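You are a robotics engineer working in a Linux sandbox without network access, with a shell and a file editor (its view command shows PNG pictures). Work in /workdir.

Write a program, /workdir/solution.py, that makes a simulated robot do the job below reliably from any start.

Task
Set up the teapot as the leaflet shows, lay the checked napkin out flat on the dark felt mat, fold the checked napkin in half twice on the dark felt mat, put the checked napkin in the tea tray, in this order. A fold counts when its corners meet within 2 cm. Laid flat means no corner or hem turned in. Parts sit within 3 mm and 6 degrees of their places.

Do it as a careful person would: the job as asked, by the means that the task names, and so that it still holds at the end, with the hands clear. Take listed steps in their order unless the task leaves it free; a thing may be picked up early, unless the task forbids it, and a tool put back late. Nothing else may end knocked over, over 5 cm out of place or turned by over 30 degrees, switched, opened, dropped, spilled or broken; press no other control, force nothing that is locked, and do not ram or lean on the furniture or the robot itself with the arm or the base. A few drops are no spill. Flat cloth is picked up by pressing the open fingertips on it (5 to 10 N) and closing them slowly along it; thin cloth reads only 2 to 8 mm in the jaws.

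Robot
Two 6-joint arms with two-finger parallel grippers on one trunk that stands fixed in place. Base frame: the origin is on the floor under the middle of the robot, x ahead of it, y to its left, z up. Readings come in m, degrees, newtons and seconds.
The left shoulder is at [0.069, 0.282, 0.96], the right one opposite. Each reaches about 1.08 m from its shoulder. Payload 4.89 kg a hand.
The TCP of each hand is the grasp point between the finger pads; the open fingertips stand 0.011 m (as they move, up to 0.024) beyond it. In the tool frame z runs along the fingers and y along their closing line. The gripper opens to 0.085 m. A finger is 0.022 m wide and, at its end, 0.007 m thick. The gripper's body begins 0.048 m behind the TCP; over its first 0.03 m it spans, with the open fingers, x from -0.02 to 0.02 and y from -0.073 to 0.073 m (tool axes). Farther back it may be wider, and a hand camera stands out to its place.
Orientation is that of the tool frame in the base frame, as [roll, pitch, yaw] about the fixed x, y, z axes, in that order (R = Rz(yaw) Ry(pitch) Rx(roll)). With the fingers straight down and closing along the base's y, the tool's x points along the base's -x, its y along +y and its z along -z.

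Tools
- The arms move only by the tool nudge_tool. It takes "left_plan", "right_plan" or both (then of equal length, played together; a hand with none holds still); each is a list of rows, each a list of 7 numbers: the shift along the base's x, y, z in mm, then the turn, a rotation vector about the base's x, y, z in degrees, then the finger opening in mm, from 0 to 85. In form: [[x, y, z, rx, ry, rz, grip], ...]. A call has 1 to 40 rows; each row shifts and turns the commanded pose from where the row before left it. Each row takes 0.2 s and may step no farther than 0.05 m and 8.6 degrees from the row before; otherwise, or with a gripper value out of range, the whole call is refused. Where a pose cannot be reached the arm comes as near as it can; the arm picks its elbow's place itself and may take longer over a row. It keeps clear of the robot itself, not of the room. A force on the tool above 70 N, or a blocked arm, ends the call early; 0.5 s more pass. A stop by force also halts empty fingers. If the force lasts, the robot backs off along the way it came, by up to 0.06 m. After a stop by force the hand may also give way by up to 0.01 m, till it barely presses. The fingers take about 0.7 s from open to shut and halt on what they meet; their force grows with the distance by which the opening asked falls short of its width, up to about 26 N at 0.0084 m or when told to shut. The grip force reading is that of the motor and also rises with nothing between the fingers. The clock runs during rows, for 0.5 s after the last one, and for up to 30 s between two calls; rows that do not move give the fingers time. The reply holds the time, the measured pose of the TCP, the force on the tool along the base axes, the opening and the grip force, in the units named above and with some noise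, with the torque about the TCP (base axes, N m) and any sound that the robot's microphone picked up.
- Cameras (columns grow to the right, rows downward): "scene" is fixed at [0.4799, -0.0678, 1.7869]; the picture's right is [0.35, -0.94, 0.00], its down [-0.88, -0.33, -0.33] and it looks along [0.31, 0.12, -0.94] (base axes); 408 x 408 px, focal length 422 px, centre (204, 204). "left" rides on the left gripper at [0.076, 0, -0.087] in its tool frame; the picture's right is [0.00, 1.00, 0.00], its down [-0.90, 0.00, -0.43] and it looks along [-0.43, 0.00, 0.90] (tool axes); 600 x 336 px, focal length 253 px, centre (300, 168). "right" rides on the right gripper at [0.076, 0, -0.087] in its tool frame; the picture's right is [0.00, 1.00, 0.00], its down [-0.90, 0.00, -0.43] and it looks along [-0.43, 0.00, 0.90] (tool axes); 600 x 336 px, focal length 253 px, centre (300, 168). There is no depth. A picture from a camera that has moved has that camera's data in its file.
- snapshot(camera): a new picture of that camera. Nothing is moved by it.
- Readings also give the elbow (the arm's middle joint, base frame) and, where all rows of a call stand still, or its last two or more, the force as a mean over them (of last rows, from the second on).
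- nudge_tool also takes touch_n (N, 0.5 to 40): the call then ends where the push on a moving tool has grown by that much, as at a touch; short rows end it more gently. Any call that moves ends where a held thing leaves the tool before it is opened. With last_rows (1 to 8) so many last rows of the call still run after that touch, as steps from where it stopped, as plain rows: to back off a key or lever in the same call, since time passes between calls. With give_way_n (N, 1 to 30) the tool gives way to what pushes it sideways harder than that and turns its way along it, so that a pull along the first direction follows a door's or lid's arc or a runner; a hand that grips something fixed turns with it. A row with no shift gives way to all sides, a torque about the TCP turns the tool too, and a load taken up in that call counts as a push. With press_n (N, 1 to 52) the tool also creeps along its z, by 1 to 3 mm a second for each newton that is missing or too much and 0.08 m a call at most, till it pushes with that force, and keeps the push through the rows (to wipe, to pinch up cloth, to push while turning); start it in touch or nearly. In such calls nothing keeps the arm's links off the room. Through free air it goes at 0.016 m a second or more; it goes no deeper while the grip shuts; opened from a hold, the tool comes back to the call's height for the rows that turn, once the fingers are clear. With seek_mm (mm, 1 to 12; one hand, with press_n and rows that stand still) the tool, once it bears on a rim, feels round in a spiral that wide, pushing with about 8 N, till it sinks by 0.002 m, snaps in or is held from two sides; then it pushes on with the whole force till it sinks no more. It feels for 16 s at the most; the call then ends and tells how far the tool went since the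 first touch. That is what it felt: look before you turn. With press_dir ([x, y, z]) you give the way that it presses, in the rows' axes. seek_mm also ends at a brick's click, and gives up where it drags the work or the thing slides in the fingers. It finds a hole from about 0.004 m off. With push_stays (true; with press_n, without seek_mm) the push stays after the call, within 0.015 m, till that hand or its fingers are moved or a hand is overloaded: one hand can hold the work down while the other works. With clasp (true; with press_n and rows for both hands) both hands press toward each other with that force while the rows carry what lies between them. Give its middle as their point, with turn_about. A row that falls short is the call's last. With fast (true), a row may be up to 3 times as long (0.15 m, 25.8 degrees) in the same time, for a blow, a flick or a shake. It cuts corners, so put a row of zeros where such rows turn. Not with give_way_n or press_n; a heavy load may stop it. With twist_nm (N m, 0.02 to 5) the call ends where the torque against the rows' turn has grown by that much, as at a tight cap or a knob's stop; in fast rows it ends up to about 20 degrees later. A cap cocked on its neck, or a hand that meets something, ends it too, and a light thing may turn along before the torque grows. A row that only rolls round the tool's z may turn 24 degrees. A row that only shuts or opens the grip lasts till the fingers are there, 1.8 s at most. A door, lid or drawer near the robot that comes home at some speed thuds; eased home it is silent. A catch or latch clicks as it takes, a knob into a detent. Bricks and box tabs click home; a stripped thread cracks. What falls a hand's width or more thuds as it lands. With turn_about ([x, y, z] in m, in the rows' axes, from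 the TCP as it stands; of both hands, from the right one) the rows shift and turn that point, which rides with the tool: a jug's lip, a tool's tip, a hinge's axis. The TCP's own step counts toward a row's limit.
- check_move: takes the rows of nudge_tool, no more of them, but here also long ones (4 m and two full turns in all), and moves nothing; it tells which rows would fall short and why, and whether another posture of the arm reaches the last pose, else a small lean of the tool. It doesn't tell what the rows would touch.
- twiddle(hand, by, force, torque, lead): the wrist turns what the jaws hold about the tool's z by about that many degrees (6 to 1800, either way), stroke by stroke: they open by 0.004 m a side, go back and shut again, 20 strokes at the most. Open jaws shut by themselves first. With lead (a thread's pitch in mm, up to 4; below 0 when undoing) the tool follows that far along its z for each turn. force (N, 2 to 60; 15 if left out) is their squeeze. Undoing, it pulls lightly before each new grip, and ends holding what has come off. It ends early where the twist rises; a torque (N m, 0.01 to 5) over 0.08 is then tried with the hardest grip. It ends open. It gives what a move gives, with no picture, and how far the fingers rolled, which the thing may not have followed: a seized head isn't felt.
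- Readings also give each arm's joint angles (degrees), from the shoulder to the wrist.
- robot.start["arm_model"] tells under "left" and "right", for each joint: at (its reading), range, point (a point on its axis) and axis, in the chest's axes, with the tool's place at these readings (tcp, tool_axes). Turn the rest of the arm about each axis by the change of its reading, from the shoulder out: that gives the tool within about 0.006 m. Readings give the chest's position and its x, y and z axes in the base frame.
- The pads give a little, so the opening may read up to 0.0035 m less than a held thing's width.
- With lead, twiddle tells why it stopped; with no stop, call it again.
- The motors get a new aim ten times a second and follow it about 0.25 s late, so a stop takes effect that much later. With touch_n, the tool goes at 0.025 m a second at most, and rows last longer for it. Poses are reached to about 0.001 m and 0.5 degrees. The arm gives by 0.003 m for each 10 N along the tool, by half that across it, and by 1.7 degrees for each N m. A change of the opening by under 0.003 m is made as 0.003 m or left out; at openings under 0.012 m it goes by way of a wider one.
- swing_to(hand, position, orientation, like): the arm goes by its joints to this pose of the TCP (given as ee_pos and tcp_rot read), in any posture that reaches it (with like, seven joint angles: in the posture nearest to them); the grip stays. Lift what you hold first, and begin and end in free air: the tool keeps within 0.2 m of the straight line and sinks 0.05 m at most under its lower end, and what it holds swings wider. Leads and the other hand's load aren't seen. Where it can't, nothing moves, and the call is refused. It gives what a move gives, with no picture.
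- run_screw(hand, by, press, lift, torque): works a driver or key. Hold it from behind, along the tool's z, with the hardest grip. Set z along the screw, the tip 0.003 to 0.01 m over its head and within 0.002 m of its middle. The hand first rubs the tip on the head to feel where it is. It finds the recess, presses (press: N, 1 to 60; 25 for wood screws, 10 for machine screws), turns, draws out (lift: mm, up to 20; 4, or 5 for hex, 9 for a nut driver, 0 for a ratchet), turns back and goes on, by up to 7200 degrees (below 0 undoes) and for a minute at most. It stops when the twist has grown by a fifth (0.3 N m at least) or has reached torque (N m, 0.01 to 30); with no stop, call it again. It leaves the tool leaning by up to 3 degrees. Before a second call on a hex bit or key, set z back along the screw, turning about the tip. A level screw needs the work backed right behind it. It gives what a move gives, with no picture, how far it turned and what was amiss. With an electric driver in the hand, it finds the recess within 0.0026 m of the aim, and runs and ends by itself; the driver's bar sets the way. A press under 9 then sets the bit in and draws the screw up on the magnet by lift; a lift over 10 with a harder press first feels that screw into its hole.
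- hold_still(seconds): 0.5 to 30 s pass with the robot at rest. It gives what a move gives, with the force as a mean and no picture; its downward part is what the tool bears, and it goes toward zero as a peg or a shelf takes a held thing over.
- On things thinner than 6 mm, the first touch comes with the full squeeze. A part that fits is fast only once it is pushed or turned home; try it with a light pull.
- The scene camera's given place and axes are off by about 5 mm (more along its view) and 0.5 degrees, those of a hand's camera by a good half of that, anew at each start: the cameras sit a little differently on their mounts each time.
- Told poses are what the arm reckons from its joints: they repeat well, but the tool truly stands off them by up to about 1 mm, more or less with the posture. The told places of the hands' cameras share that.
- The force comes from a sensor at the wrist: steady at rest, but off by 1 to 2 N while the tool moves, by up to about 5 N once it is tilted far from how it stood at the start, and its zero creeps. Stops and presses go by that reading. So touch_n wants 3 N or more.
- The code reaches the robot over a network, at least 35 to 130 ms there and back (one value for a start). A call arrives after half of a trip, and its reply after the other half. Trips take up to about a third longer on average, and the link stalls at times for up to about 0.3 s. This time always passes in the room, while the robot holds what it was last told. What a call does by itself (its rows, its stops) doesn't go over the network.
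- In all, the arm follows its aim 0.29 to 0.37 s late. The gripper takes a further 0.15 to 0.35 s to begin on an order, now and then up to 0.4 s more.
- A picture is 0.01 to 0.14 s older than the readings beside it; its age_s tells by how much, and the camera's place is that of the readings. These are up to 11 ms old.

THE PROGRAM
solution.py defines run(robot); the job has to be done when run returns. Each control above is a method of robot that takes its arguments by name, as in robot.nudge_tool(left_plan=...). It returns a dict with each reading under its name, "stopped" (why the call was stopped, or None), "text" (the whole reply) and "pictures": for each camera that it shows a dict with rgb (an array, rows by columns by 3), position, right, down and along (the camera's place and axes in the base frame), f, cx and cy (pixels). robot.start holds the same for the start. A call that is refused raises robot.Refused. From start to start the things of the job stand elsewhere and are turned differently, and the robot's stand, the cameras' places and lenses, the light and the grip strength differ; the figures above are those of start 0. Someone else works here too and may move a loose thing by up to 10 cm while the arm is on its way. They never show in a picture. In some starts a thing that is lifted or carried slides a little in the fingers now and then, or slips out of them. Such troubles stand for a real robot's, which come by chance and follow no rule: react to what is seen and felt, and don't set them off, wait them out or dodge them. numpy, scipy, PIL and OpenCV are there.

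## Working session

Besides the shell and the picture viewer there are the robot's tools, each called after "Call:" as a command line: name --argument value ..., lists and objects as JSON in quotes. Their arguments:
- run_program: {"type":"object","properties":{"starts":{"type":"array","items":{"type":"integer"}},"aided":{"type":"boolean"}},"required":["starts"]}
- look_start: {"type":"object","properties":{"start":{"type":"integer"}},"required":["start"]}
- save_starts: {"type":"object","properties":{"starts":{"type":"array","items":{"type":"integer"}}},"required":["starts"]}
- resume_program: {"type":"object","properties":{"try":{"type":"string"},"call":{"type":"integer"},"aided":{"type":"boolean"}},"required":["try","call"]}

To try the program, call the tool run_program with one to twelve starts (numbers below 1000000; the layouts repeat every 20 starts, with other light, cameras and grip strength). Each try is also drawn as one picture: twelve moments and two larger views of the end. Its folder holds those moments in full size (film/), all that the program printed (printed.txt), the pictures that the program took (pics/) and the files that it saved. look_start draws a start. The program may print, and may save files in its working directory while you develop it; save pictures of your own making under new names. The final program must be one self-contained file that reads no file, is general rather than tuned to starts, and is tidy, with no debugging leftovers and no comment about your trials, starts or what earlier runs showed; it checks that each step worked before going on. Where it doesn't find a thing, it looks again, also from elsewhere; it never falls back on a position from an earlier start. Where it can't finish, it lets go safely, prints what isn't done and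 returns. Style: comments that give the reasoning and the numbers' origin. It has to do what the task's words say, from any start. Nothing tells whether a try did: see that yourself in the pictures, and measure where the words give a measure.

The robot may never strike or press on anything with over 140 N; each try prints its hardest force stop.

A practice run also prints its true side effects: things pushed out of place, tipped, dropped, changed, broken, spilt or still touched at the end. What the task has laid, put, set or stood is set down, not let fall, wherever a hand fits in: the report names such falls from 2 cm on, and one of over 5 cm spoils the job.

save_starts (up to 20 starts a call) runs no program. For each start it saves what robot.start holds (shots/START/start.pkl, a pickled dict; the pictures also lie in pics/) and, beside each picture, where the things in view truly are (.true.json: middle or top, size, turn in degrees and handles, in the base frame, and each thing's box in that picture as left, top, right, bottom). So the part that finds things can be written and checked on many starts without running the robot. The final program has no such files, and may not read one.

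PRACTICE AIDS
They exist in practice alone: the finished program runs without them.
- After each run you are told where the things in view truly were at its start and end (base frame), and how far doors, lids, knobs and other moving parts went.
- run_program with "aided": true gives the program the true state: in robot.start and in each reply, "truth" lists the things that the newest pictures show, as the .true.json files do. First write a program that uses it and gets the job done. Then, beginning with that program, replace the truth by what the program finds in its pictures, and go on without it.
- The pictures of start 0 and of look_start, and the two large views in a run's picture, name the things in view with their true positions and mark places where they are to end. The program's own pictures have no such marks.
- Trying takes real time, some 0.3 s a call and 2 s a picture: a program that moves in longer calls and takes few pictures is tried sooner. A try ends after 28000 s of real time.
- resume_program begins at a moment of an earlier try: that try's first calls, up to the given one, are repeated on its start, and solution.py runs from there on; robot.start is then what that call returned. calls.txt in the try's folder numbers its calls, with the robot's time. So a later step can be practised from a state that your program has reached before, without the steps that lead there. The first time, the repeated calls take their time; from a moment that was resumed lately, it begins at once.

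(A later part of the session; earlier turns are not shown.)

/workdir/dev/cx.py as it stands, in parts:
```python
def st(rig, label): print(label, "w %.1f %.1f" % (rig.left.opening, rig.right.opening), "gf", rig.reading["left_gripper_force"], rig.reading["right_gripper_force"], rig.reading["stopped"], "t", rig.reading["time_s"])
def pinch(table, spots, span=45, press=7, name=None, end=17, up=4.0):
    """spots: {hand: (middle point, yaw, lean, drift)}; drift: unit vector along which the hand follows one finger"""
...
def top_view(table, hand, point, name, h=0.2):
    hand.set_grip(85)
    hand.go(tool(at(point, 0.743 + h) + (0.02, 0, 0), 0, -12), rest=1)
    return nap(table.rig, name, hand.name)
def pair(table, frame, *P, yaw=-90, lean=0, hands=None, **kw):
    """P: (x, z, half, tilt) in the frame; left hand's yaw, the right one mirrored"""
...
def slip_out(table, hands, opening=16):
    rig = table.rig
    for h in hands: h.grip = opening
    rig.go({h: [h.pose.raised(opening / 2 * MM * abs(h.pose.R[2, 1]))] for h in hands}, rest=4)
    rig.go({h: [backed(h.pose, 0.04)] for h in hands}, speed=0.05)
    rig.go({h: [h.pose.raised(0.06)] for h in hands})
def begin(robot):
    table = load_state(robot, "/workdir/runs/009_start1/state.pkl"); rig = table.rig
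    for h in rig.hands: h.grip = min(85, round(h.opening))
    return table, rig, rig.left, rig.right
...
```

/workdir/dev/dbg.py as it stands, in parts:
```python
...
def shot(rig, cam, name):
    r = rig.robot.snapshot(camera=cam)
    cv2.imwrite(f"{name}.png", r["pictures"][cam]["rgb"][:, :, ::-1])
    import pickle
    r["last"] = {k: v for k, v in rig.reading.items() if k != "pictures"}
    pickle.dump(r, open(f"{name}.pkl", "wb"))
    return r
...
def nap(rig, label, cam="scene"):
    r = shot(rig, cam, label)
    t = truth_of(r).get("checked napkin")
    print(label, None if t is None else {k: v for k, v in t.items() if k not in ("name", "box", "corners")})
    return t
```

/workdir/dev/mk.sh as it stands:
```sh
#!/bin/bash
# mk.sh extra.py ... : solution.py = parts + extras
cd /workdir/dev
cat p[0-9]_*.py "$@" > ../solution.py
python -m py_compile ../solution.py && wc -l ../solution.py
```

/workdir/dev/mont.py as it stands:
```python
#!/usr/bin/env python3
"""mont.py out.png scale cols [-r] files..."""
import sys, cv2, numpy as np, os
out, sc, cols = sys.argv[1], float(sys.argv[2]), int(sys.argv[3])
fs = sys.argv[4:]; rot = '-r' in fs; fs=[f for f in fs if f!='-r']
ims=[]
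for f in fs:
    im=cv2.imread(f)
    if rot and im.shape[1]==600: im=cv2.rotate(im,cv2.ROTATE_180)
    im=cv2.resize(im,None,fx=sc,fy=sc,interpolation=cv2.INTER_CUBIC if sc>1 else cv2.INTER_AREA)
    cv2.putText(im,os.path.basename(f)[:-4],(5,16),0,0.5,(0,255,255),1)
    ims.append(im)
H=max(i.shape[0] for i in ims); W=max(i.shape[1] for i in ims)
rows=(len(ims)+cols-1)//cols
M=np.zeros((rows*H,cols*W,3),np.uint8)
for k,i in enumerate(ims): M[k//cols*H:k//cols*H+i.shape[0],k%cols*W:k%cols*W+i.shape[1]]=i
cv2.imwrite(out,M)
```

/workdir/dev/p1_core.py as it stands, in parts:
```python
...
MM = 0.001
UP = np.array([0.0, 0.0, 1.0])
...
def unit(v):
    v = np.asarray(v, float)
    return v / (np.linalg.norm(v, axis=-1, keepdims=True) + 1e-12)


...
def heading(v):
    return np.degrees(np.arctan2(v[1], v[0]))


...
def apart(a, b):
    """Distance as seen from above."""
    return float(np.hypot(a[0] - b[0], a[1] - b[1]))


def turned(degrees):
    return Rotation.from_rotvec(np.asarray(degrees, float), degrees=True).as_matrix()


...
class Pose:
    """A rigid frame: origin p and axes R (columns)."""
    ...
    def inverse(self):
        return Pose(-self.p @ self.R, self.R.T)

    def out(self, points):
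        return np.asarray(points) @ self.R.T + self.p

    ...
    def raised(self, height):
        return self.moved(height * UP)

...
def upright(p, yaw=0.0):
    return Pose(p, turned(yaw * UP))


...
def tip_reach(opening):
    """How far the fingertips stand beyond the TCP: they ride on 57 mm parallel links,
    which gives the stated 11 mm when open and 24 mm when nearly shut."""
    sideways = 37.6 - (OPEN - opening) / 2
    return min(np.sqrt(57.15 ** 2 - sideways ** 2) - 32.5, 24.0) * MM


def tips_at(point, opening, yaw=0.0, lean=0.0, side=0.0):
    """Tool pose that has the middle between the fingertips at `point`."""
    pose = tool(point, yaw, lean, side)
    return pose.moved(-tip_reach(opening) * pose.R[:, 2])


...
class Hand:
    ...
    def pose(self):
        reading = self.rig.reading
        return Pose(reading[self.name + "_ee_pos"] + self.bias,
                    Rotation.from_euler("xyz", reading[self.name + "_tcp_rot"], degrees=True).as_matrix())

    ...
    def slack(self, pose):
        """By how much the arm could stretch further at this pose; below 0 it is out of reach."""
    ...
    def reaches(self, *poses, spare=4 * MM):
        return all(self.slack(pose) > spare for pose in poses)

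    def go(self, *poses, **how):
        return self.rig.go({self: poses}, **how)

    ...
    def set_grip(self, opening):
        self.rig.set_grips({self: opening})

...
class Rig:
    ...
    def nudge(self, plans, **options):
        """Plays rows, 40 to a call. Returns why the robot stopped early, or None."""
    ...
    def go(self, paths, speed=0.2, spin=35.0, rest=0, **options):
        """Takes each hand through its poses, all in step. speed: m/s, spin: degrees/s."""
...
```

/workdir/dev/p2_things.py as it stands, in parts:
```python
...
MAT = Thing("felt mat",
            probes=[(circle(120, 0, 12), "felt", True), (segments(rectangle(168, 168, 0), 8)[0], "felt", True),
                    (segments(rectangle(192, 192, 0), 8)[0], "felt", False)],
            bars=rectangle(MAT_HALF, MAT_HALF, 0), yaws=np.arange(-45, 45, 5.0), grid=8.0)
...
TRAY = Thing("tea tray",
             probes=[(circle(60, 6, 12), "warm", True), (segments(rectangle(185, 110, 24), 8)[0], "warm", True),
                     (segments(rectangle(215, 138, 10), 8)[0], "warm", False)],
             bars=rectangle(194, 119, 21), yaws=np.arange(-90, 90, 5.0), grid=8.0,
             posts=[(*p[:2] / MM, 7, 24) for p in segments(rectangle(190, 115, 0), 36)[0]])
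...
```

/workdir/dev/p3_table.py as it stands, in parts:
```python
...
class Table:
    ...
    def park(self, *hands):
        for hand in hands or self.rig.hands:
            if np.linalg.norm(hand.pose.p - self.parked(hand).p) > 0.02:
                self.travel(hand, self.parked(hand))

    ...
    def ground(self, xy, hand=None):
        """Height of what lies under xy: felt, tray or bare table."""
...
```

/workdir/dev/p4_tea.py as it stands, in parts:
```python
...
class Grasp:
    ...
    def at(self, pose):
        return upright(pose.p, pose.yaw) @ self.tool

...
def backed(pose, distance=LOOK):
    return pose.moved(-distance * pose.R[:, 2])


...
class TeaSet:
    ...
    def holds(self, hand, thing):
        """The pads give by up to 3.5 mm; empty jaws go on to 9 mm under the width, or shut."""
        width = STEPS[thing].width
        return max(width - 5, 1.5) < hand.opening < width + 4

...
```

View /workdir/runs/024_start1/film.png

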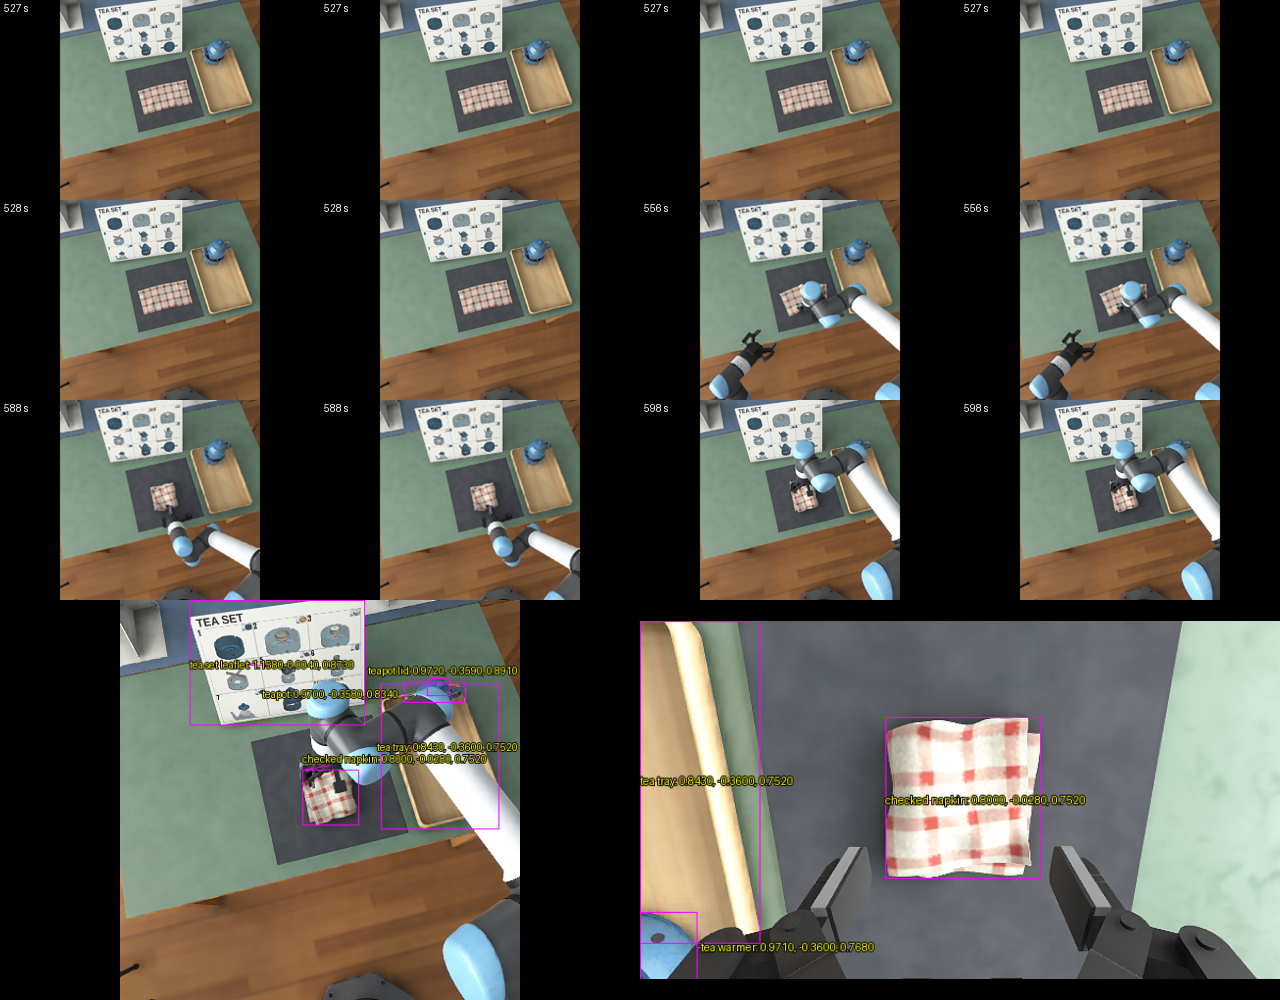

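```bash
cd /workdir/runs/024_start1; cat printed.txt | cut -c1-400; python ../../dev/mont.py /workdir/v/a.png 0.8 3 l0.png l1.png l2.png -r h0.png h1.png qar.png qbr.png h2.png t1.png; cd ../012_start1; ls; cat printed.txt | cut -c1-300; cat ../../dev/c3.py
```

```text
t0 {'centre': [0.809, -0.034, 0.744], 'top_z': 0.757, 'own_corners': [[0.871, 0.106, 0.744], [0.87, 0.101, 0.745], [0.867, -0.171, 0.757], [0.87, -0.172, 0.744]], 'lies_open': 0.51}
off right [ 0.7078  0.1078 -0.3435]
F [np.float64(0.7)]
pinched w 85.1 3.1 gf 0.0 3.9 None t 551.6
l0 {'centre': [0.802, -0.033, 0.746], 'top_z': 0.765, 'own_corners': [[0.856, 0.104, 0.744], [0.856, 0.097, 0.745], [0.843, -0.158, 0.762], [0.853, -0.17, 0.744]], 'lies_open': 0.47}
up w 85.1 2.5 gf 0.0 2.4 None t 553.3
h0 {'centre': [0.798, -0.032, 0.755], 'top_z': 0.802, 'own_corners': [[0.852, 0.099, 0.744], [0.852, 0.091, 0.745], [0.836, -0.155, 0.76], [0.844, -0.166, 0.744]], 'lies_open': 0.44}
h1 {'centre': [0.798, -0.033, 0.747], 'top_z': 0.772, 'own_corners': [[0.853, 0.1, 0.744], [0.852, 0.092, 0.745], [0.839, -0.159, 0.762], [0.846, -0.167, 0.744]], 'lies_open': 0.45}
off right [0.4078 0.0078 0.2806]
F [np.float64(1.7)]
pinched w 85.1 2.8 gf 0.1 3.3 None t 573.4
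up w 85.1 2.8 gf 0.1 3.0 None t 576.6
h2 {'centre': [0.807, -0.031, 0.853], 'top_z': 0.928, 'own_corners': [[0.855, -0.019, 0.776], [0.857, -0.013, 0.804], [0.857, -0.072, 0.798], [0.866, -0.044, 0.778]], 'lies_open': 0.09}
down w 85.1 3.6 gf 0.1 4.8 None t 587.6
t1 {'centre': [0.8, -0.028, 0.752], 'top_z': 0.771, 'own_corners': [[0.875, 0.025, 0.744], [0.849, 0.02, 0.744], [0.858, 0.036, 0.759], [0.875, 0.033, 0.744]], 'lies_open': 0.26}
calls.txt
film
film.png
h1.pkl
h1.png
h2.pkl
h2.png
h3.pkl
h3.png
pics
pla.pkl
pla.png
plb.pkl
plb.png
pra.pkl
pra.png
prb.pkl
prb.png
printed.txt
s2.pkl
s2.png
solution.py
t0.pkl
t0.png
t1.pkl
t1.png
t0 {'centre': [0.787, 0.015, 0.753], 'top_z': 0.775, 'own_corners': [[0.794, 0.186, 0.741], [0.697, 0.036, 0.745], [0.774, -0.177, 0.754], [0.717, 0.09, 0.745]], 'lies_open': 0.42}
pinched right p [ 0.7794 -0.1574  0.7677] F [-2.7, -0.5, 7.4] T [0.02, 0.19, -0.02] w 8.7 gf 18.4 None t 361.2
pinched left p [0.7175 0.0375 0.7679] F [-1.8, -0.9, 6.6] T [-0.08, -0.04, -0.01] w 1.7 gf 13.1 None t 373.1
 left p [0.7202 0.0606 1.1009] F [-0.3, -0.1, 0.0] T [0.0, -0.04, -0.01] w 1.7 gf 12.8 None t 378.8
 right p [ 0.7189 -0.1211  1.101 ] F [0.4, -0.1, -0.6] T [0.03, 0.05, -0.01] w 2.8 gf 6.1 None t 378.8
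0.095 [-0.3  0.5  0.5] [ 0.3  0.1 -0.5] None
0.1 [ 0.2 -0.1  0.1] [ 0.   0.2 -0.5] None
0.104 [-0.3 -0.7  0.5] [ 0.5  0.4 -0.3] None
h1 {'centre': [0.716, -0.028, 0.978], 'top_z': 1.096, 'own_corners': [[0.719, 0.125, 0.871], [0.713, 0.081, 1.054], [0.727, -0.128, 1.096], [0.689, -0.139, 0.839]], 'lies_open': 0.16}
h2 {'centre': [0.717, -0.028, 0.978], 'top_z': 1.096, 'own_corners': [[0.72, 0.125, 0.87], [0.713, 0.082, 1.054], [0.727, -0.128, 1.096], [0.691, -0.139, 0.839]], 'lies_open': 0.16}
h3 {'centre': [0.568, -0.028, 0.668], 'top_z': 0.787, 'own_corners': [[0.568, 0.125, 0.562], [0.564, 0.081, 0.745], [0.578, -0.128, 0.787], [0.543, -0.14, 0.529]], 'lies_open': 0.16}
t1 {'centre': [0.855, -0.014, 0.747], 'top_z': 0.766, 'own_corners': [[0.775, 0.151, 0.744], [0.936, 0.086, 0.754], [0.957, -0.137, 0.766], [0.706, -0.116, 0.744]], 'lies_open': 0.78}
s2 {'centre': [0.855, -0.014, 0.747], 'top_z': 0.766, 'own_corners': [[0.775, 0.151, 0.744], [0.936, 0.086, 0.754], [0.957, -0.137, 0.766], [0.706, -0.116, 0.744]], 'lies_open': 0.78}
def run(robot):
    table = load_state(robot, "/workdir/runs/009_start1/state.pkl"); rig = table.rig
    L, R = rig.left, rig.right
    L.grip = R.grip = 85
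    t = nap(rig, "t0", "left")
    K = np.array(t["own_corners"])
    w1 = toward(5); w2 = toward(75)
    pinch(table, R, K[2] + 0.02 * w2, -105, name="pr")
    pinch(table, L, K[1] + 0.02 * w1, 5, name="pl")
    rig.go({h: [h.pose.raised(0.04)] for h in (L, R)}, speed=0.08)
    def both(x, z, half, lean=0, **kw):
        rig.go({L: [tool((x, -0.03 + half, z), 0, lean)], R: [tool((x, -0.03 - half, z), 0, lean)]}, **kw)
    both(0.72, 1.1, 0.09, speed=0.15, rest=2); state(L); state(R)
    for half in (0.095, 0.1, 0.104):
        both(0.72, 1.1, half, speed=0.02, rest=3); print(half, L.force, R.force, rig.reading["stopped"])
    both(0.72, 1.1, 0.098, speed=0.02)
    nap(rig, "h1", "left"); nap(rig, "h2", "scene")
    both(0.55, 1.08, 0.098); both(0.57, 0.79, 0.098, rest=2); nap(rig, "h3", "scene")
    both(0.75, 0.785, 0.098, speed=0.1)
    both(0.94, 0.775, 0.098, 15, speed=0.1); both(0.94, 0.77, 0.098, 15, speed=0.1)
    rig.set_grips({L: 40, R: 40})
    rig.go({h: [h.pose.raised(0.06)] for h in (L, R)}, speed=0.08)
    table.park(R)
    top_view(table, L, (0.8, -0.03), "t1")
    table.park(L); nap(rig, "s2")
```

View /workdir/v/a.png

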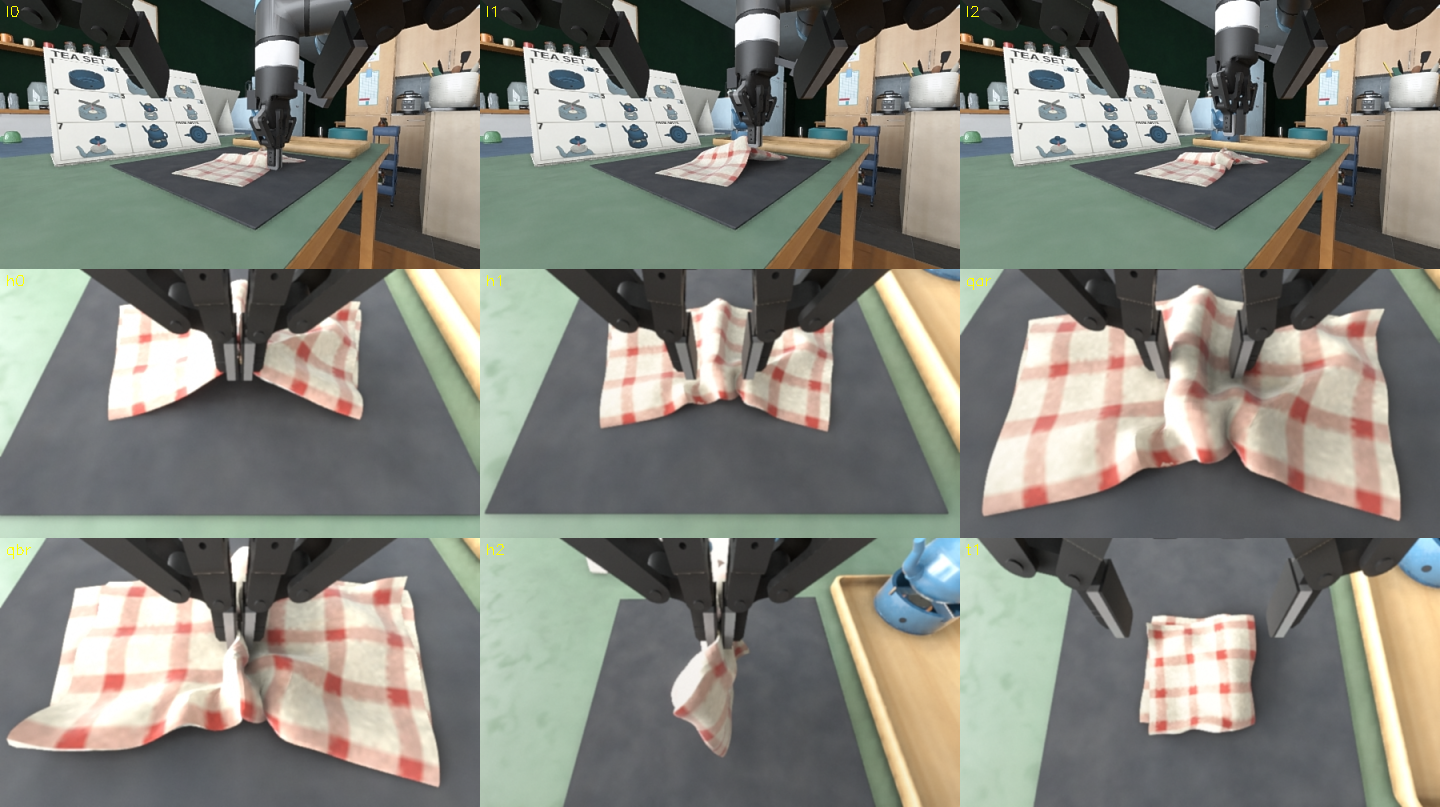

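```bash
cd /workdir/dev; cat > c16.py <<'EOF'
def clamp(table, hand, p, yaw, span, z, name=None):
    hand.set_grip(span)
    g = tips_at(at(p, table.ground(p, hand) + z), 10, yaw)
    hand.go(g.raised(0.05)); hand.go(g, speed=0.08, rest=1)
    if name: shot(table.rig, hand.name, name + "a")
    table.rig.nudge({hand: [[0] * 6 + [w] for w in np.arange(span, 12, -6)] + [[0] * 7]}); hand.grip = 0
    if name: shot(table.rig, hand.name, name + "b")
    st(table.rig, "clamped")
def run(robot):
    table, rig, L, R = begin(robot)
    t = nap(rig, "t0")
    K = np.array(t["own_corners"])
    m = K.mean(0)
    pinch(table, {R: (m - (0.131, 0, 0), 0, 0, O)}, span=65)
    low = R.pose
    R.go(low.raised(0.05), speed=0.08, rest=1); st(rig, "up")
    R.go(low.raised(0.005), speed=0.08)
    R.set_grip(30); R.go(low.raised(0.06)); nap(rig, "h1", "right")
    clamp(table, R, m - (0.075, 0, 0), 0, 48, 0.004, "q")
    R.go(R.pose.raised(0.16), speed=0.08, rest=1); st(rig, "up"); nap(rig, "h2", "right")
    mat = upright(table.place[MAT].p, 0)
    pair(table, mat, (0.11, 0.15, 0, 45), speed=0.1, rest=1, hands=[R])
    pair(table, mat, (0.1, 0.12, 0, 45), (-0.02, 0.025, 0, 50), (-0.08, 0.008, 0, 50), speed=0.1, rest=1, hands=[R]); st(rig, "down")
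    slip_out(table, (R,))
    t = top_view(table, R, (0.78, -0.03), "t1", 0.14)
    c = np.array(t["centre"])
    pinch(table, {R: (c + (-0.068 + 0.016, 0, 0), 90, 0, np.array([1.0, 0, 0]))}, span=56, name="p")
    R.go(R.pose.raised(0.17), speed=0.08, rest=1); st(rig, "up"); nap(rig, "h3", "right")
    tray = upright(at(table.place[TRAY].p, 0), 0)
    pair(table, tray, (0.03, 0.17, 0, 40), speed=0.1, rest=1, hands=[R])
    pair(table, tray, (0.03, 0.12, 0, 40), (-0.065, 0.035, 0, 40), (-0.1, 0.013, 0, 40), speed=0.1, rest=1, hands=[R]); st(rig, "down")
    slip_out(table, (R,))
    R.go(R.pose.raised(0.06))
    t = top_view(table, R, (0.77, -0.36), "t2", 0.17)
EOF
./mk.sh dbg.py cx.py c16.py
```

```text
1348 ../solution.py
```

Call:
resume_program --try "022_start1" --call 298 --aided true

```text
start 1: the program ran to its end; ended at 628 s after 50 calls; force stops 0; side effects: none; picture: runs/026_start1/film.png
truly, at the start (base frame, m): tealight glass middle [0.716, -0.19, 0.749], turned 104.0 degrees; tealight middle [0.701, -0.1, 0.751], turned 128.0 degrees; warmer cross middle [0.724, 0.044, 0.75], turned -48.0 degrees; teapot middle [0.907, 0.044, 0.781], turned 112.0 degrees; tea infuser middle [0.791, -0.19, 0.773], turned -86.0 degrees; teapot lid middle [0.853, -0.113, 0.759], turned 176.0 degrees; checked napkin middle [0.797, 0.299, 0.758], its own corners [[0.742, 0.395, 0.757], [0.775, 0.283, 0.741], [0.828, 0.185, 0.741], [0.843, 0.395, 0.741]], 33% lying open; dark felt mat top [0.828, -0.03, 0.743], turned 180.0 degrees; tea tray top [0.843, -0.36, 0.746], turned 180.0 degrees; tea tray middle [0.843, -0.36, 0.752], turned -90.0 degrees
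truly, at the end (base frame, m): tealight glass middle [0.97, -0.36, 0.758], turned 74.0 degrees; tealight middle [0.97, -0.36, 0.764], turned 105.0 degrees; warmer cross middle [0.97, -0.361, 0.789], turned -90.0 degrees; teapot middle [0.97, -0.358, 0.834], turned -90.0 degrees; tea infuser middle [0.971, -0.359, 0.852], turned -100.0 degrees; teapot lid middle [0.972, -0.359, 0.891], turned 159.0 degrees; checked napkin middle [0.783, -0.358, 0.754], its own corners [[0.846, -0.302, 0.747], [0.825, -0.304, 0.747], [0.837, -0.278, 0.757], [0.865, -0.308, 0.749]], 28% lying open; dark felt mat top [0.828, -0.03, 0.743], turned 180.0 degrees; tea tray top [0.843, -0.36, 0.746], turned 180.0 degrees; tea tray middle [0.843, -0.36, 0.752], turned -90.0 degrees; tea warmer middle [0.971, -0.36, 0.768], turned -90.0 degrees
t0 {'centre': [0.809, -0.034, 0.744], 'top_z': 0.757, 'own_corners': [[0.871, 0.106, 0.744], [0.87, 0.101, 0.745], [0.867, -0.171, 0.757], [0.87, -0.172, 0.744]], 'lies_open': 0.51}
off right [-0.5922  0.3078 -0.544 ]
F [np.float64(0.7)]
pinched w 85.1 2.8 gf 0.1 3.5 None t 549.5
up w 85.1 2.8 gf 0.1 3.8 None t 551.2
h1 {'centre': [0.787, -0.035, 0.749], 'top_z': 0.777, 'own_corners': [[0.833, 0.09, 0.744], [0.831, 0.084, 0.745], [0.828, -0.161, 0.76], [0.833, -0.161, 0.744]], 'lies_open': 0.41}
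clamped w 85.1 3.1 gf 0.0 8.3 None t 568.2
up w 85.1 2.8 gf 0.1 9.2 None t 571.4
h2 {'centre': [0.79, -0.038, 0.862], 'top_z': 0.936, 'own_corners': [[0.831, -0.016, 0.804], [0.826, -0.011, 0.808], [0.844, -0.06, 0.785], [0.846, -0.029, 0.774]], 'lies_open': 0.09}
down w 85.1 3.1 gf 0.0 20.7 None t 579.7
t1 {'centre': [0.791, -0.036, 0.749], 'top_z': 0.779, 'own_corners': [[0.85, 0.004, 0.744], [0.849, -0.009, 0.744], [0.868, 0.033, 0.756], [0.876, 0.022, 0.744]], 'lies_open': 0.3}
off right [0.2078 0.2078 1.0262]
F [np.float64(0.6)]
pinched w 85.1 2.8 gf 0.0 20.6 None t 605.4
up w 85.1 2.8 gf 0.0 21.1 None t 608.6
h3 {'centre': [0.765, -0.033, 0.874], 'top_z': 0.946, 'own_corners': [[0.747, 0.006, 0.803], [0.746, 0.011, 0.806], [0.793, 0.026, 0.817], [0.78, 0.013, 0.794]], 'lies_open': 0.1}
down w 85.1 2.8 gf 0.0 21.0 None t 616.1
t2 {'centre': [0.783, -0.358, 0.754], 'top_z': 0.776, 'own_corners': [[0.846, -0.302, 0.747], [0.825, -0.304, 0.747], [0.837, -0.278, 0.757], [0.865, -0.308, 0.749]], 'lies_open': 0.28}
```

```bash
cd /workdir/runs/026_start1; python ../../dev/mont.py /workdir/v/a.png 0.8 3 -r h1.png qa.png qb.png h2.png t1.png par.png pbr.png h3.png t2.png
```

```text
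(no output)
```

View /workdir/v/a.png

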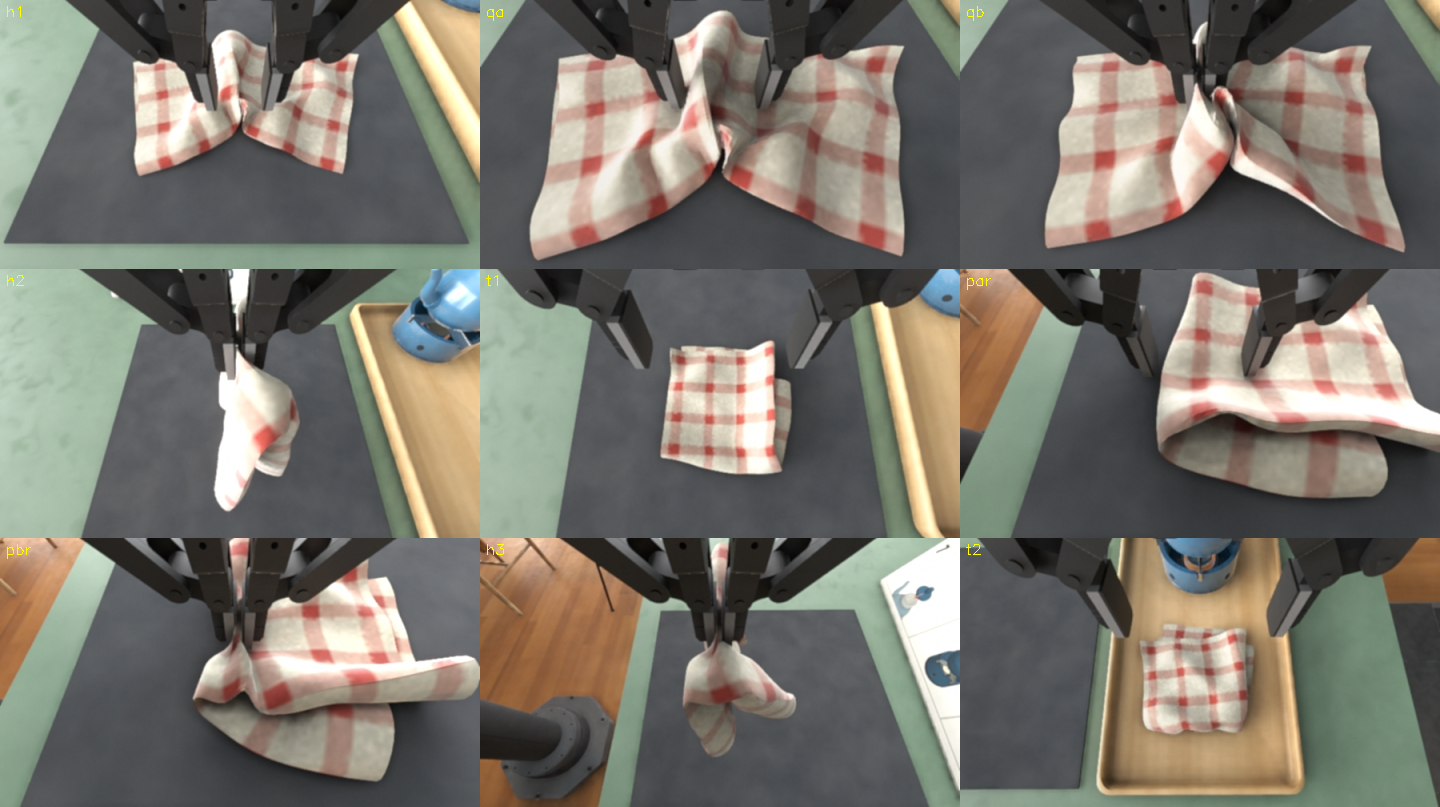

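```bash
cd /workdir/dev; cat >> cx.py <<'EOF'
def tips(h): return h.pose.out((0, 0, tip_reach(h.opening)))
class Bar:
    def __init__(self, table, hands, yaw):
        self.table, self.rig = table, table.rig
        self.frame = upright(np.mean([tips(h) for h in hands], 0), yaw)
        self.holds = {h: self.frame.inverse() @ h.pose for h in hands}
    def level(self):
        for h, p in self.holds.items():
            p.p[2] -= p.out((0, 0, tip_reach(0)))[2]
    def poses(self, h, place, P):
        return [upright(at(place.p, self.table.level[h]), place.yaw) @ Pose((x, 0, z), turned([0, -tilt, 0])) @ self.holds[h] for x, z, tilt in P]
    def go(self, place, *P, **kw):
        paths = {h: self.poses(h, place, P) for h in self.holds}
        for h in paths:
            if not h.reaches(*paths[h], spare=0): print("REACH", h.name, [round(h.slack(p), 3) for p in paths[h]])
        r = self.rig.go(paths, **kw)
        for h in paths:
            if np.linalg.norm(h.pose.p - paths[h][-1].p) > 0.004: print("SHORT", h.name, (h.pose.p - paths[h][-1].p) / MM, self.rig.reading["text"][:300])
        return r
def clamp(table, hand, p, yaw, lean, span, z, name=None):
    hand.set_grip(span)
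    g = tips_at(at(p, table.ground(p, hand) + z), 10, yaw, lean)
    hand.go(backed(g, 0.06), rest=1)
    if name: shot(table.rig, hand.name, name + "0")
    hand.go(g, speed=0.08, rest=1); print("off", (hand.pose.p - g.p) / MM)
    if name: shot(table.rig, hand.name, name + "a")
    table.rig.nudge({hand: [[0] * 6 + [w] for w in np.arange(span, 12, -6)] + [[0] * 7]}); hand.grip = 0
    if name: shot(table.rig, hand.name, name + "b")
    st(table.rig, "clamped")
def spread(t):
    K = np.array(t["own_corners"]); return max(np.linalg.norm(a - b) for a in K for b in K)
EOF
cat > c17.py <<'EOF'
def run(robot):
    table, rig, L, R = begin(robot)
    t = nap(rig, "t0")
    K = np.array(t["own_corners"])
    a, b = (K[0] + K[1]) / 2, (K[2] + K[3]) / 2
    way = unit(at(a - b, 0))
    pinch(table, {L: (a - 0.016 * way, heading(-way), 0, O), R: (b + 0.02 * way, heading(way), 0, O)})
    bar = Bar(table, (L, R), heading(way) - 90); bar.level()
    bar.go(bar.frame, (0, 0.16, 0), speed=0.1); st(rig, "up")
    place = upright(table.place[MAT].p - (0.01, 0, 0), -52)
    bar.go(place, (0.11, 0.15, 40), speed=0.1, rest=1); shot(rig, "scene", "s1")
    bar.go(place, (0.1, 0.12, 45), (-0.02, 0.025, 50), (-0.075, 0.008, 50), speed=0.1, rest=1); st(rig, "down"); shot(rig, "scene", "s2")
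    slip_out(table, (L, R))
    table.park(R)
    top_view(table, L, (0.8, -0.03), "t1", 0.2)
    table.park(L); nap(rig, "s3")
EOF
./mk.sh dbg.py cx.py c17.py
```

```text
1361 ../solution.py
```

Call:
resume_program --try "018_start1" --call 270 --aided true

```text
start 1: the program ran to its end; ended at 533 s after 23 calls; force stops 0; side effects: none; picture: runs/027_start1/film.png
truly, at the start (base frame, m): tealight glass middle [0.716, -0.19, 0.749], turned 104.0 degrees; tealight middle [0.701, -0.1, 0.751], turned 128.0 degrees; warmer cross middle [0.724, 0.044, 0.75], turned -48.0 degrees; teapot middle [0.907, 0.044, 0.781], turned 112.0 degrees; tea infuser middle [0.791, -0.19, 0.773], turned -86.0 degrees; teapot lid middle [0.853, -0.113, 0.759], turned 176.0 degrees; checked napkin middle [0.797, 0.299, 0.758], its own corners [[0.742, 0.395, 0.757], [0.775, 0.283, 0.741], [0.828, 0.185, 0.741], [0.843, 0.395, 0.741]], 33% lying open; dark felt mat top [0.828, -0.03, 0.743], turned 180.0 degrees; tea tray top [0.843, -0.36, 0.746], turned 180.0 degrees; tea tray middle [0.843, -0.36, 0.752], turned -90.0 degrees
truly, at the end (base frame, m): tealight glass middle [0.97, -0.36, 0.758], turned 74.0 degrees; tealight middle [0.97, -0.36, 0.764], turned 105.0 degrees; warmer cross middle [0.97, -0.361, 0.789], turned -90.0 degrees; teapot middle [0.97, -0.358, 0.834], turned -90.0 degrees; tea infuser middle [0.971, -0.359, 0.852], turned -100.0 degrees; teapot lid middle [0.972, -0.359, 0.891], turned 159.0 degrees; checked napkin middle [0.806, -0.02, 0.744], its own corners [[0.955, 0.016, 0.744], [0.95, 0.015, 0.745], [0.733, -0.15, 0.758], [0.735, -0.153, 0.744]], 52% lying open; dark felt mat top [0.828, -0.03, 0.743],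 turned 180.0 degrees; tea tray top [0.843, -0.36, 0.746], turned 180.0 degrees
t0 {'centre': [0.794, -0.03, 0.746], 'top_z': 0.762, 'own_corners': [[0.655, 0.103, 0.744], [0.931, 0.104, 0.744], [0.926, -0.168, 0.757], [0.652, -0.157, 0.745]], 'lies_open': 0.95}
off left [ 0.3096 -0.5505 -0.1442]
off right [0.7071 0.2101 0.1272]
F [np.float64(1.3), np.float64(0.3)]
pinched w 2.5 2.0 gf 4.1 20.7 None t 505.3
up w 2.5 2.0 gf 4.0 21.2 None t 507.6
down w 2.5 2.0 gf 3.8 20.7 None t 514.3
t1 {'centre': [0.806, -0.02, 0.744], 'top_z': 0.758, 'own_corners': [[0.955, 0.016, 0.744], [0.95, 0.015, 0.745], [0.733, -0.15, 0.758], [0.735, -0.153, 0.744]], 'lies_open': 0.52}
s3 {'centre': [0.806, -0.02, 0.744], 'top_z': 0.758, 'own_corners': [[0.955, 0.016, 0.744], [0.95, 0.015, 0.745], [0.733, -0.15, 0.758], [0.735, -0.153, 0.744]], 'lies_open': 0.52}
```

```bash
cd /workdir/runs/027_start1; python ../../dev/mont.py /workdir/v/a.png 1 4 -r s1.png s2.png t1.png; tail -3 calls.txt
```

```text
291 529.1 s snapshot
292 533.2 s nudge_tool
293 533.3 s snapshot
```

View /workdir/v/a.png

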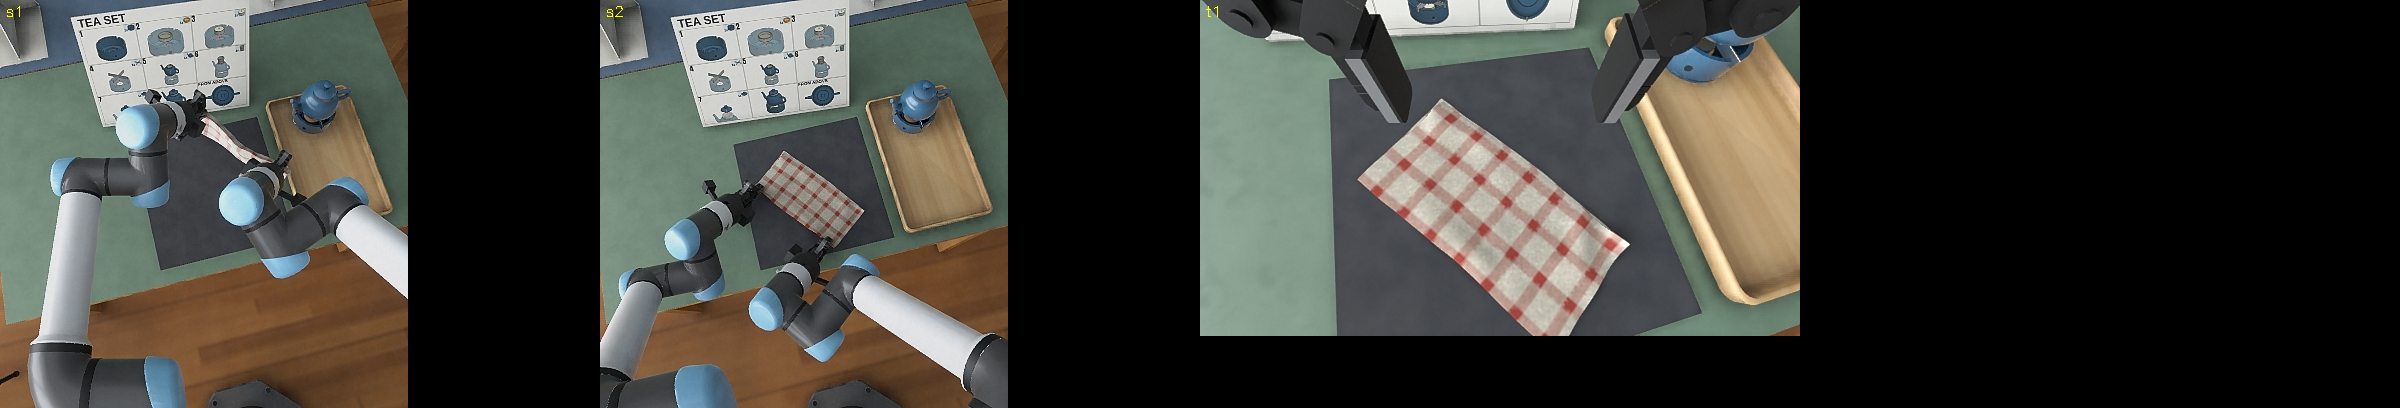

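```bash
cd /workdir/dev; cat > c18.py <<'EOF'
def run(robot):
    table, rig, L, R = begin(robot)
    t = nap(rig, "t0")
    K = np.array(t["own_corners"])
    m = K.mean(0)
    u = unit(np.cross(at(K[0] - K[3], 0), UP)); print(heading(u))
    pinch(table, {L: (m - 0.131 * u, heading(-u), 0, O)}, span=52, name="p")
    low = L.pose
    L.go(low.raised(0.04), speed=0.08, rest=1); st(rig, "up")
    L.go(low.raised(0.015), speed=0.08, rest=1); nap(rig, "l1", "left")
    clamp(table, R, m - 0.035 * u, heading(u), -20, 55, 0.01, "q")
    bar = Bar(table, (L, R), heading(u) + 90); bar.level(); print("apart", apart(tips(L), tips(R)))
    bar.go(bar.frame, (0, 0.16, 0), speed=0.1); st(rig, "up"); nap(rig, "h2", "right"); shot(rig, "scene", "s0")
    place = upright(table.place[MAT].p - (0.05, 0, 0), 0)
    bar.go(place, (0.11, 0.15, 40), speed=0.1, rest=1); shot(rig, "scene", "s1")
    bar.go(place, (0.1, 0.12, 45), (-0.02, 0.025, 50), (-0.075, 0.012, 50), speed=0.1, rest=1); st(rig, "down"); shot(rig, "scene", "s2")
    slip_out(table, (L, R))
    table.park(L)
    t = top_view(table, R, (0.76, -0.03), "t1", 0.14); print("spread", spread(t))
EOF
./mk.sh dbg.py cx.py c18.py
```

```text
1364 ../solution.py
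```

Call:
resume_program --try "027_start1" --call 293 --aided true

```text
start 1: the program ran to its end; ended at 585 s after 35 calls; force stops 1, the hardest at 95 N; side effects: none; picture: runs/028_start1/film.png
truly, at the start (base frame, m): tealight glass middle [0.716, -0.19, 0.749], turned 104.0 degrees; tealight middle [0.701, -0.1, 0.751], turned 128.0 degrees; warmer cross middle [0.724, 0.044, 0.75], turned -48.0 degrees; teapot middle [0.907, 0.044, 0.781], turned 112.0 degrees; tea infuser middle [0.791, -0.19, 0.773], turned -86.0 degrees; teapot lid middle [0.853, -0.113, 0.759], turned 176.0 degrees; checked napkin middle [0.797, 0.299, 0.758], its own corners [[0.742, 0.395, 0.757], [0.775, 0.283, 0.741], [0.828, 0.185, 0.741], [0.843, 0.395, 0.741]], 33% lying open; dark felt mat top [0.828, -0.03, 0.743], turned 180.0 degrees; tea tray top [0.843, -0.36, 0.746], turned 180.0 degrees; tea tray middle [0.843, -0.36, 0.752], turned -90.0 degrees
truly, at the end (base frame, m): teapot middle [0.97, -0.358, 0.834], turned -90.0 degrees; teapot lid middle [0.972, -0.359, 0.891], turned 159.0 degrees; checked napkin middle [0.777, -0.009, 0.756], its own corners [[0.842, 0.034, 0.744], [0.826, -0.096, 0.746], [0.829, -0.091, 0.744], [0.812, 0.011, 0.749]], 33% lying open; dark felt mat top [0.828, -0.03, 0.743], turned 180.0 degrees; tea tray middle [0.843, -0.36, 0.752], turned -90.0 degrees; tea set leaflet middle [1.158, 0.004, 0.873], turned -95.0 degrees; tea warmer middle [0.971, -0.36, 0.768], turned -90.0 degrees
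t0 {'centre': [0.806, -0.02, 0.744], 'top_z': 0.758, 'own_corners': [[0.955, 0.016, 0.744], [0.95, 0.015, 0.745], [0.733, -0.15, 0.758], [0.735, -0.153, 0.744]], 'lies_open': 0.52}
-52.469185402739775
off left [-0.3774  0.1649  0.116 ]
F [np.float64(0.8)]
pinched w 1.7 16.0 gf 20.7 0.1 None t 550.7
up w 1.7 16.0 gf 20.5 0.1 None t 552.3
l1 {'centre': [0.799, -0.012, 0.748], 'top_z': 0.777, 'own_corners': [[0.942, 0.027, 0.744], [0.931, 0.024, 0.745], [0.734, -0.132, 0.76], [0.733, -0.142, 0.744]], 'lies_open': 0.47}
off [ 2.4789 -1.2385  8.047 ]
clamped w 1.7 2.0 gf 20.8 21.3 None t 564.5
apart 0.10097637916057482
SHORT left [-1.2    1.5   -3.567] time_s: 566.9
left_ee_pos: [0.7618, 0.0397, 0.9225]
left_tcp_rot: [179.9, 1.3, -52.4]
left_contact_force: [0.7, 9.2, -24.1]
left_ft_torque: [0.24, 1.09, 0.49]
left_grip_width: 0.0017
left_gripper_force: 21.3
left_joint angles: [19.0, 46.8, 0.0, 55.7, 101.3, 90.6, 146.5]
left_elbow: [0.3498, 0.3131, 
up w 1.7 2.0 gf 21.3 20.8 None t 566.9
h2 {'centre': [0.785, 0.007, 0.822], 'top_z': 0.915, 'own_corners': [[0.794, -0.011, 0.744], [0.835, -0.048, 0.773], [0.822, -0.058, 0.776], [0.78, -0.027, 0.744]], 'lies_open': 0.14}
SHORT left [5.5802 1.6863 1.3648] time_s: 569.7
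left_ee_pos: [0.8792, 0.021, 0.9115]
left_tcp_rot: [-139.3, 1.0, -90.3]
left_contact_force: [9.6, 11.0, -20.6]
left_ft_torque: [0.41, -0.58, -0.29]
left_grip_width: 0.0017
left_gripper_force: 20.9
left_joint angles: [21.3, 52.7, 0.0, 65.4, 156.7, 104.3, 105.6]
left_elbow: [0.3719, 0.29
down w 1.7 2.0 gf 21.0 21.4 None t 573.4
t1 {'centre': [0.777, -0.009, 0.756], 'top_z': 0.79, 'own_corners': [[0.842, 0.034, 0.744], [0.826, -0.096, 0.746], [0.829, -0.091, 0.744], [0.812, 0.011, 0.749]], 'lies_open': 0.33}
spread 0.13099618315050252
```

```bash
cd /workdir/runs/028_start1; python ../../dev/mont.py /workdir/v/a.png 0.8 3 -r l1.png q0.png qa.png qb.png h2.png t1.png s0.png s1.png s2.png; tail -1 calls.txt
```

```text
328 585.0 s snapshot
```

View /workdir/v/a.png

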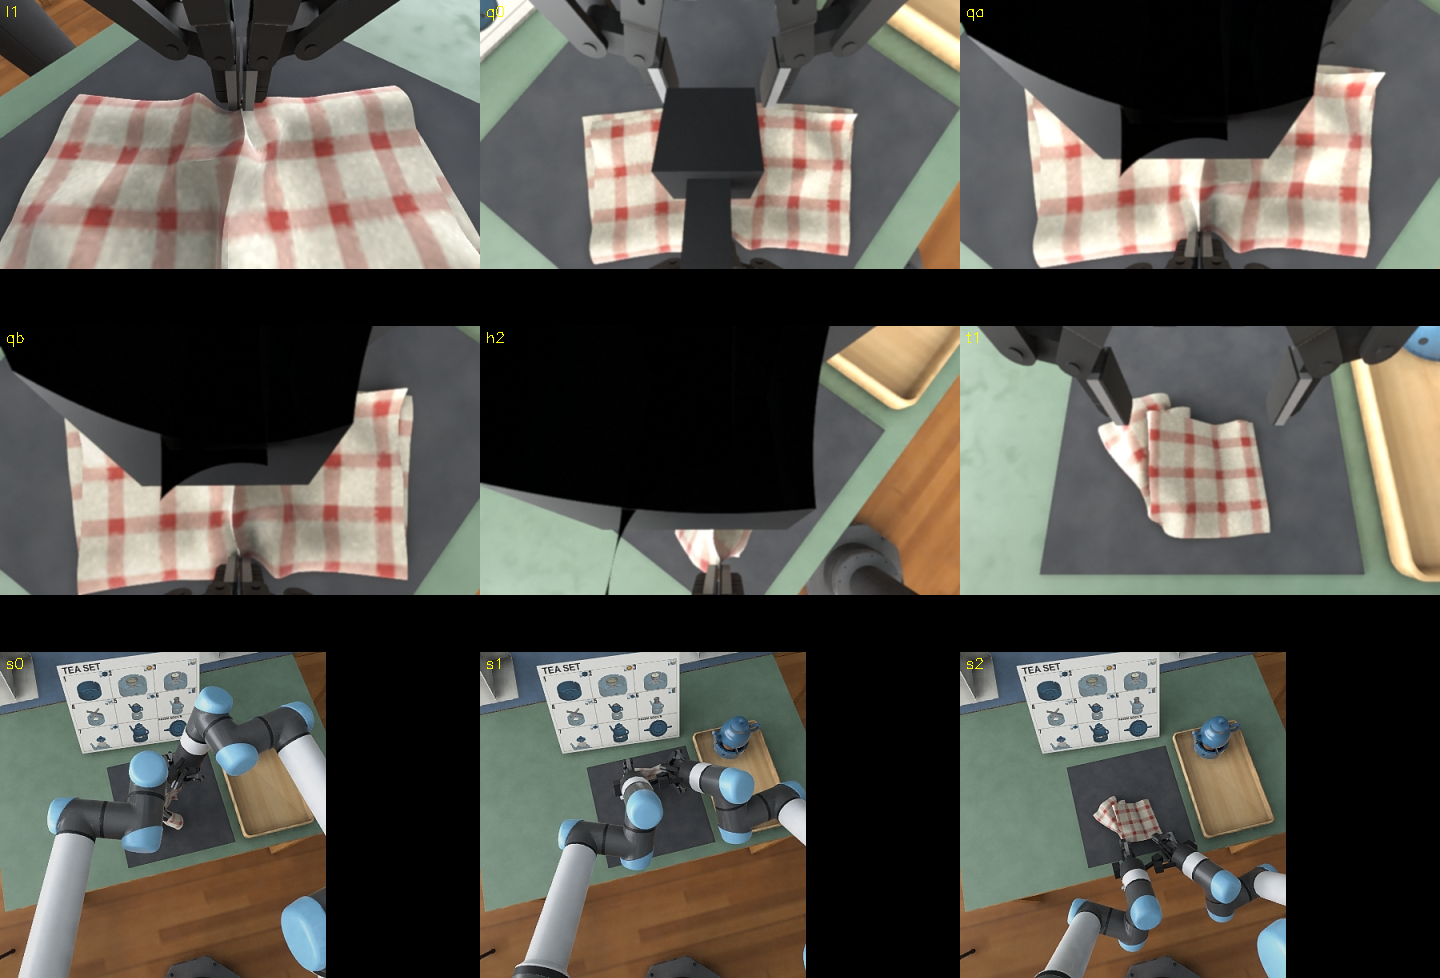

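```bash
cd /workdir/dev; cat > c18.py <<'EOF'
def run(robot):
    table, rig, L, R = begin(robot)
    t = nap(rig, "t0")
    K = np.array(t["own_corners"])
    m = K.mean(0)
    u = unit(np.cross(at(K[0] - K[3], 0), UP)); print(heading(u))
    pinch(table, {L: (m - 0.137 * u, heading(u), 0, O)}, span=52, name="p", press=5)
    low = L.pose
    L.go(low.raised(0.04), speed=0.08, rest=1); st(rig, "up")
    L.go(low.raised(0.015), speed=0.08, rest=1); nap(rig, "l1", "left")
    R.go(R.pose.raised(0.02), tips_at(at(m, 0.86) + 0.03 * u, 10, heading(-u), 20))
    clamp(table, R, m - 0.035 * u, heading(-u), 20, 55, 0.01, "q")
    bar = Bar(table, (L, R), heading(u) + 90); bar.level(); print("apart", apart(tips(L), tips(R)))
    bar.go(bar.frame, (0, 0.16, 0), speed=0.1); st(rig, "up"); nap(rig, "h2", "right"); shot(rig, "scene", "s0")
    place = upright(table.place[MAT].p - (0.05, 0, 0), 0)
    bar.go(place, (0.11, 0.15, 40), speed=0.1, rest=1); shot(rig, "scene", "s1")
    bar.go(place, (0.1, 0.12, 45), (-0.02, 0.025, 50), (-0.075, 0.012, 50), speed=0.1, rest=1); st(rig, "down"); shot(rig, "scene", "s2")
    slip_out(table, (L, R))
    table.park(L)
    t = top_view(table, R, (0.76, -0.03), "t1", 0.14); print("spread", spread(t))
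EOF
./mk.sh dbg.py cx.py c18.py
```

```text
1365 ../solution.py
```

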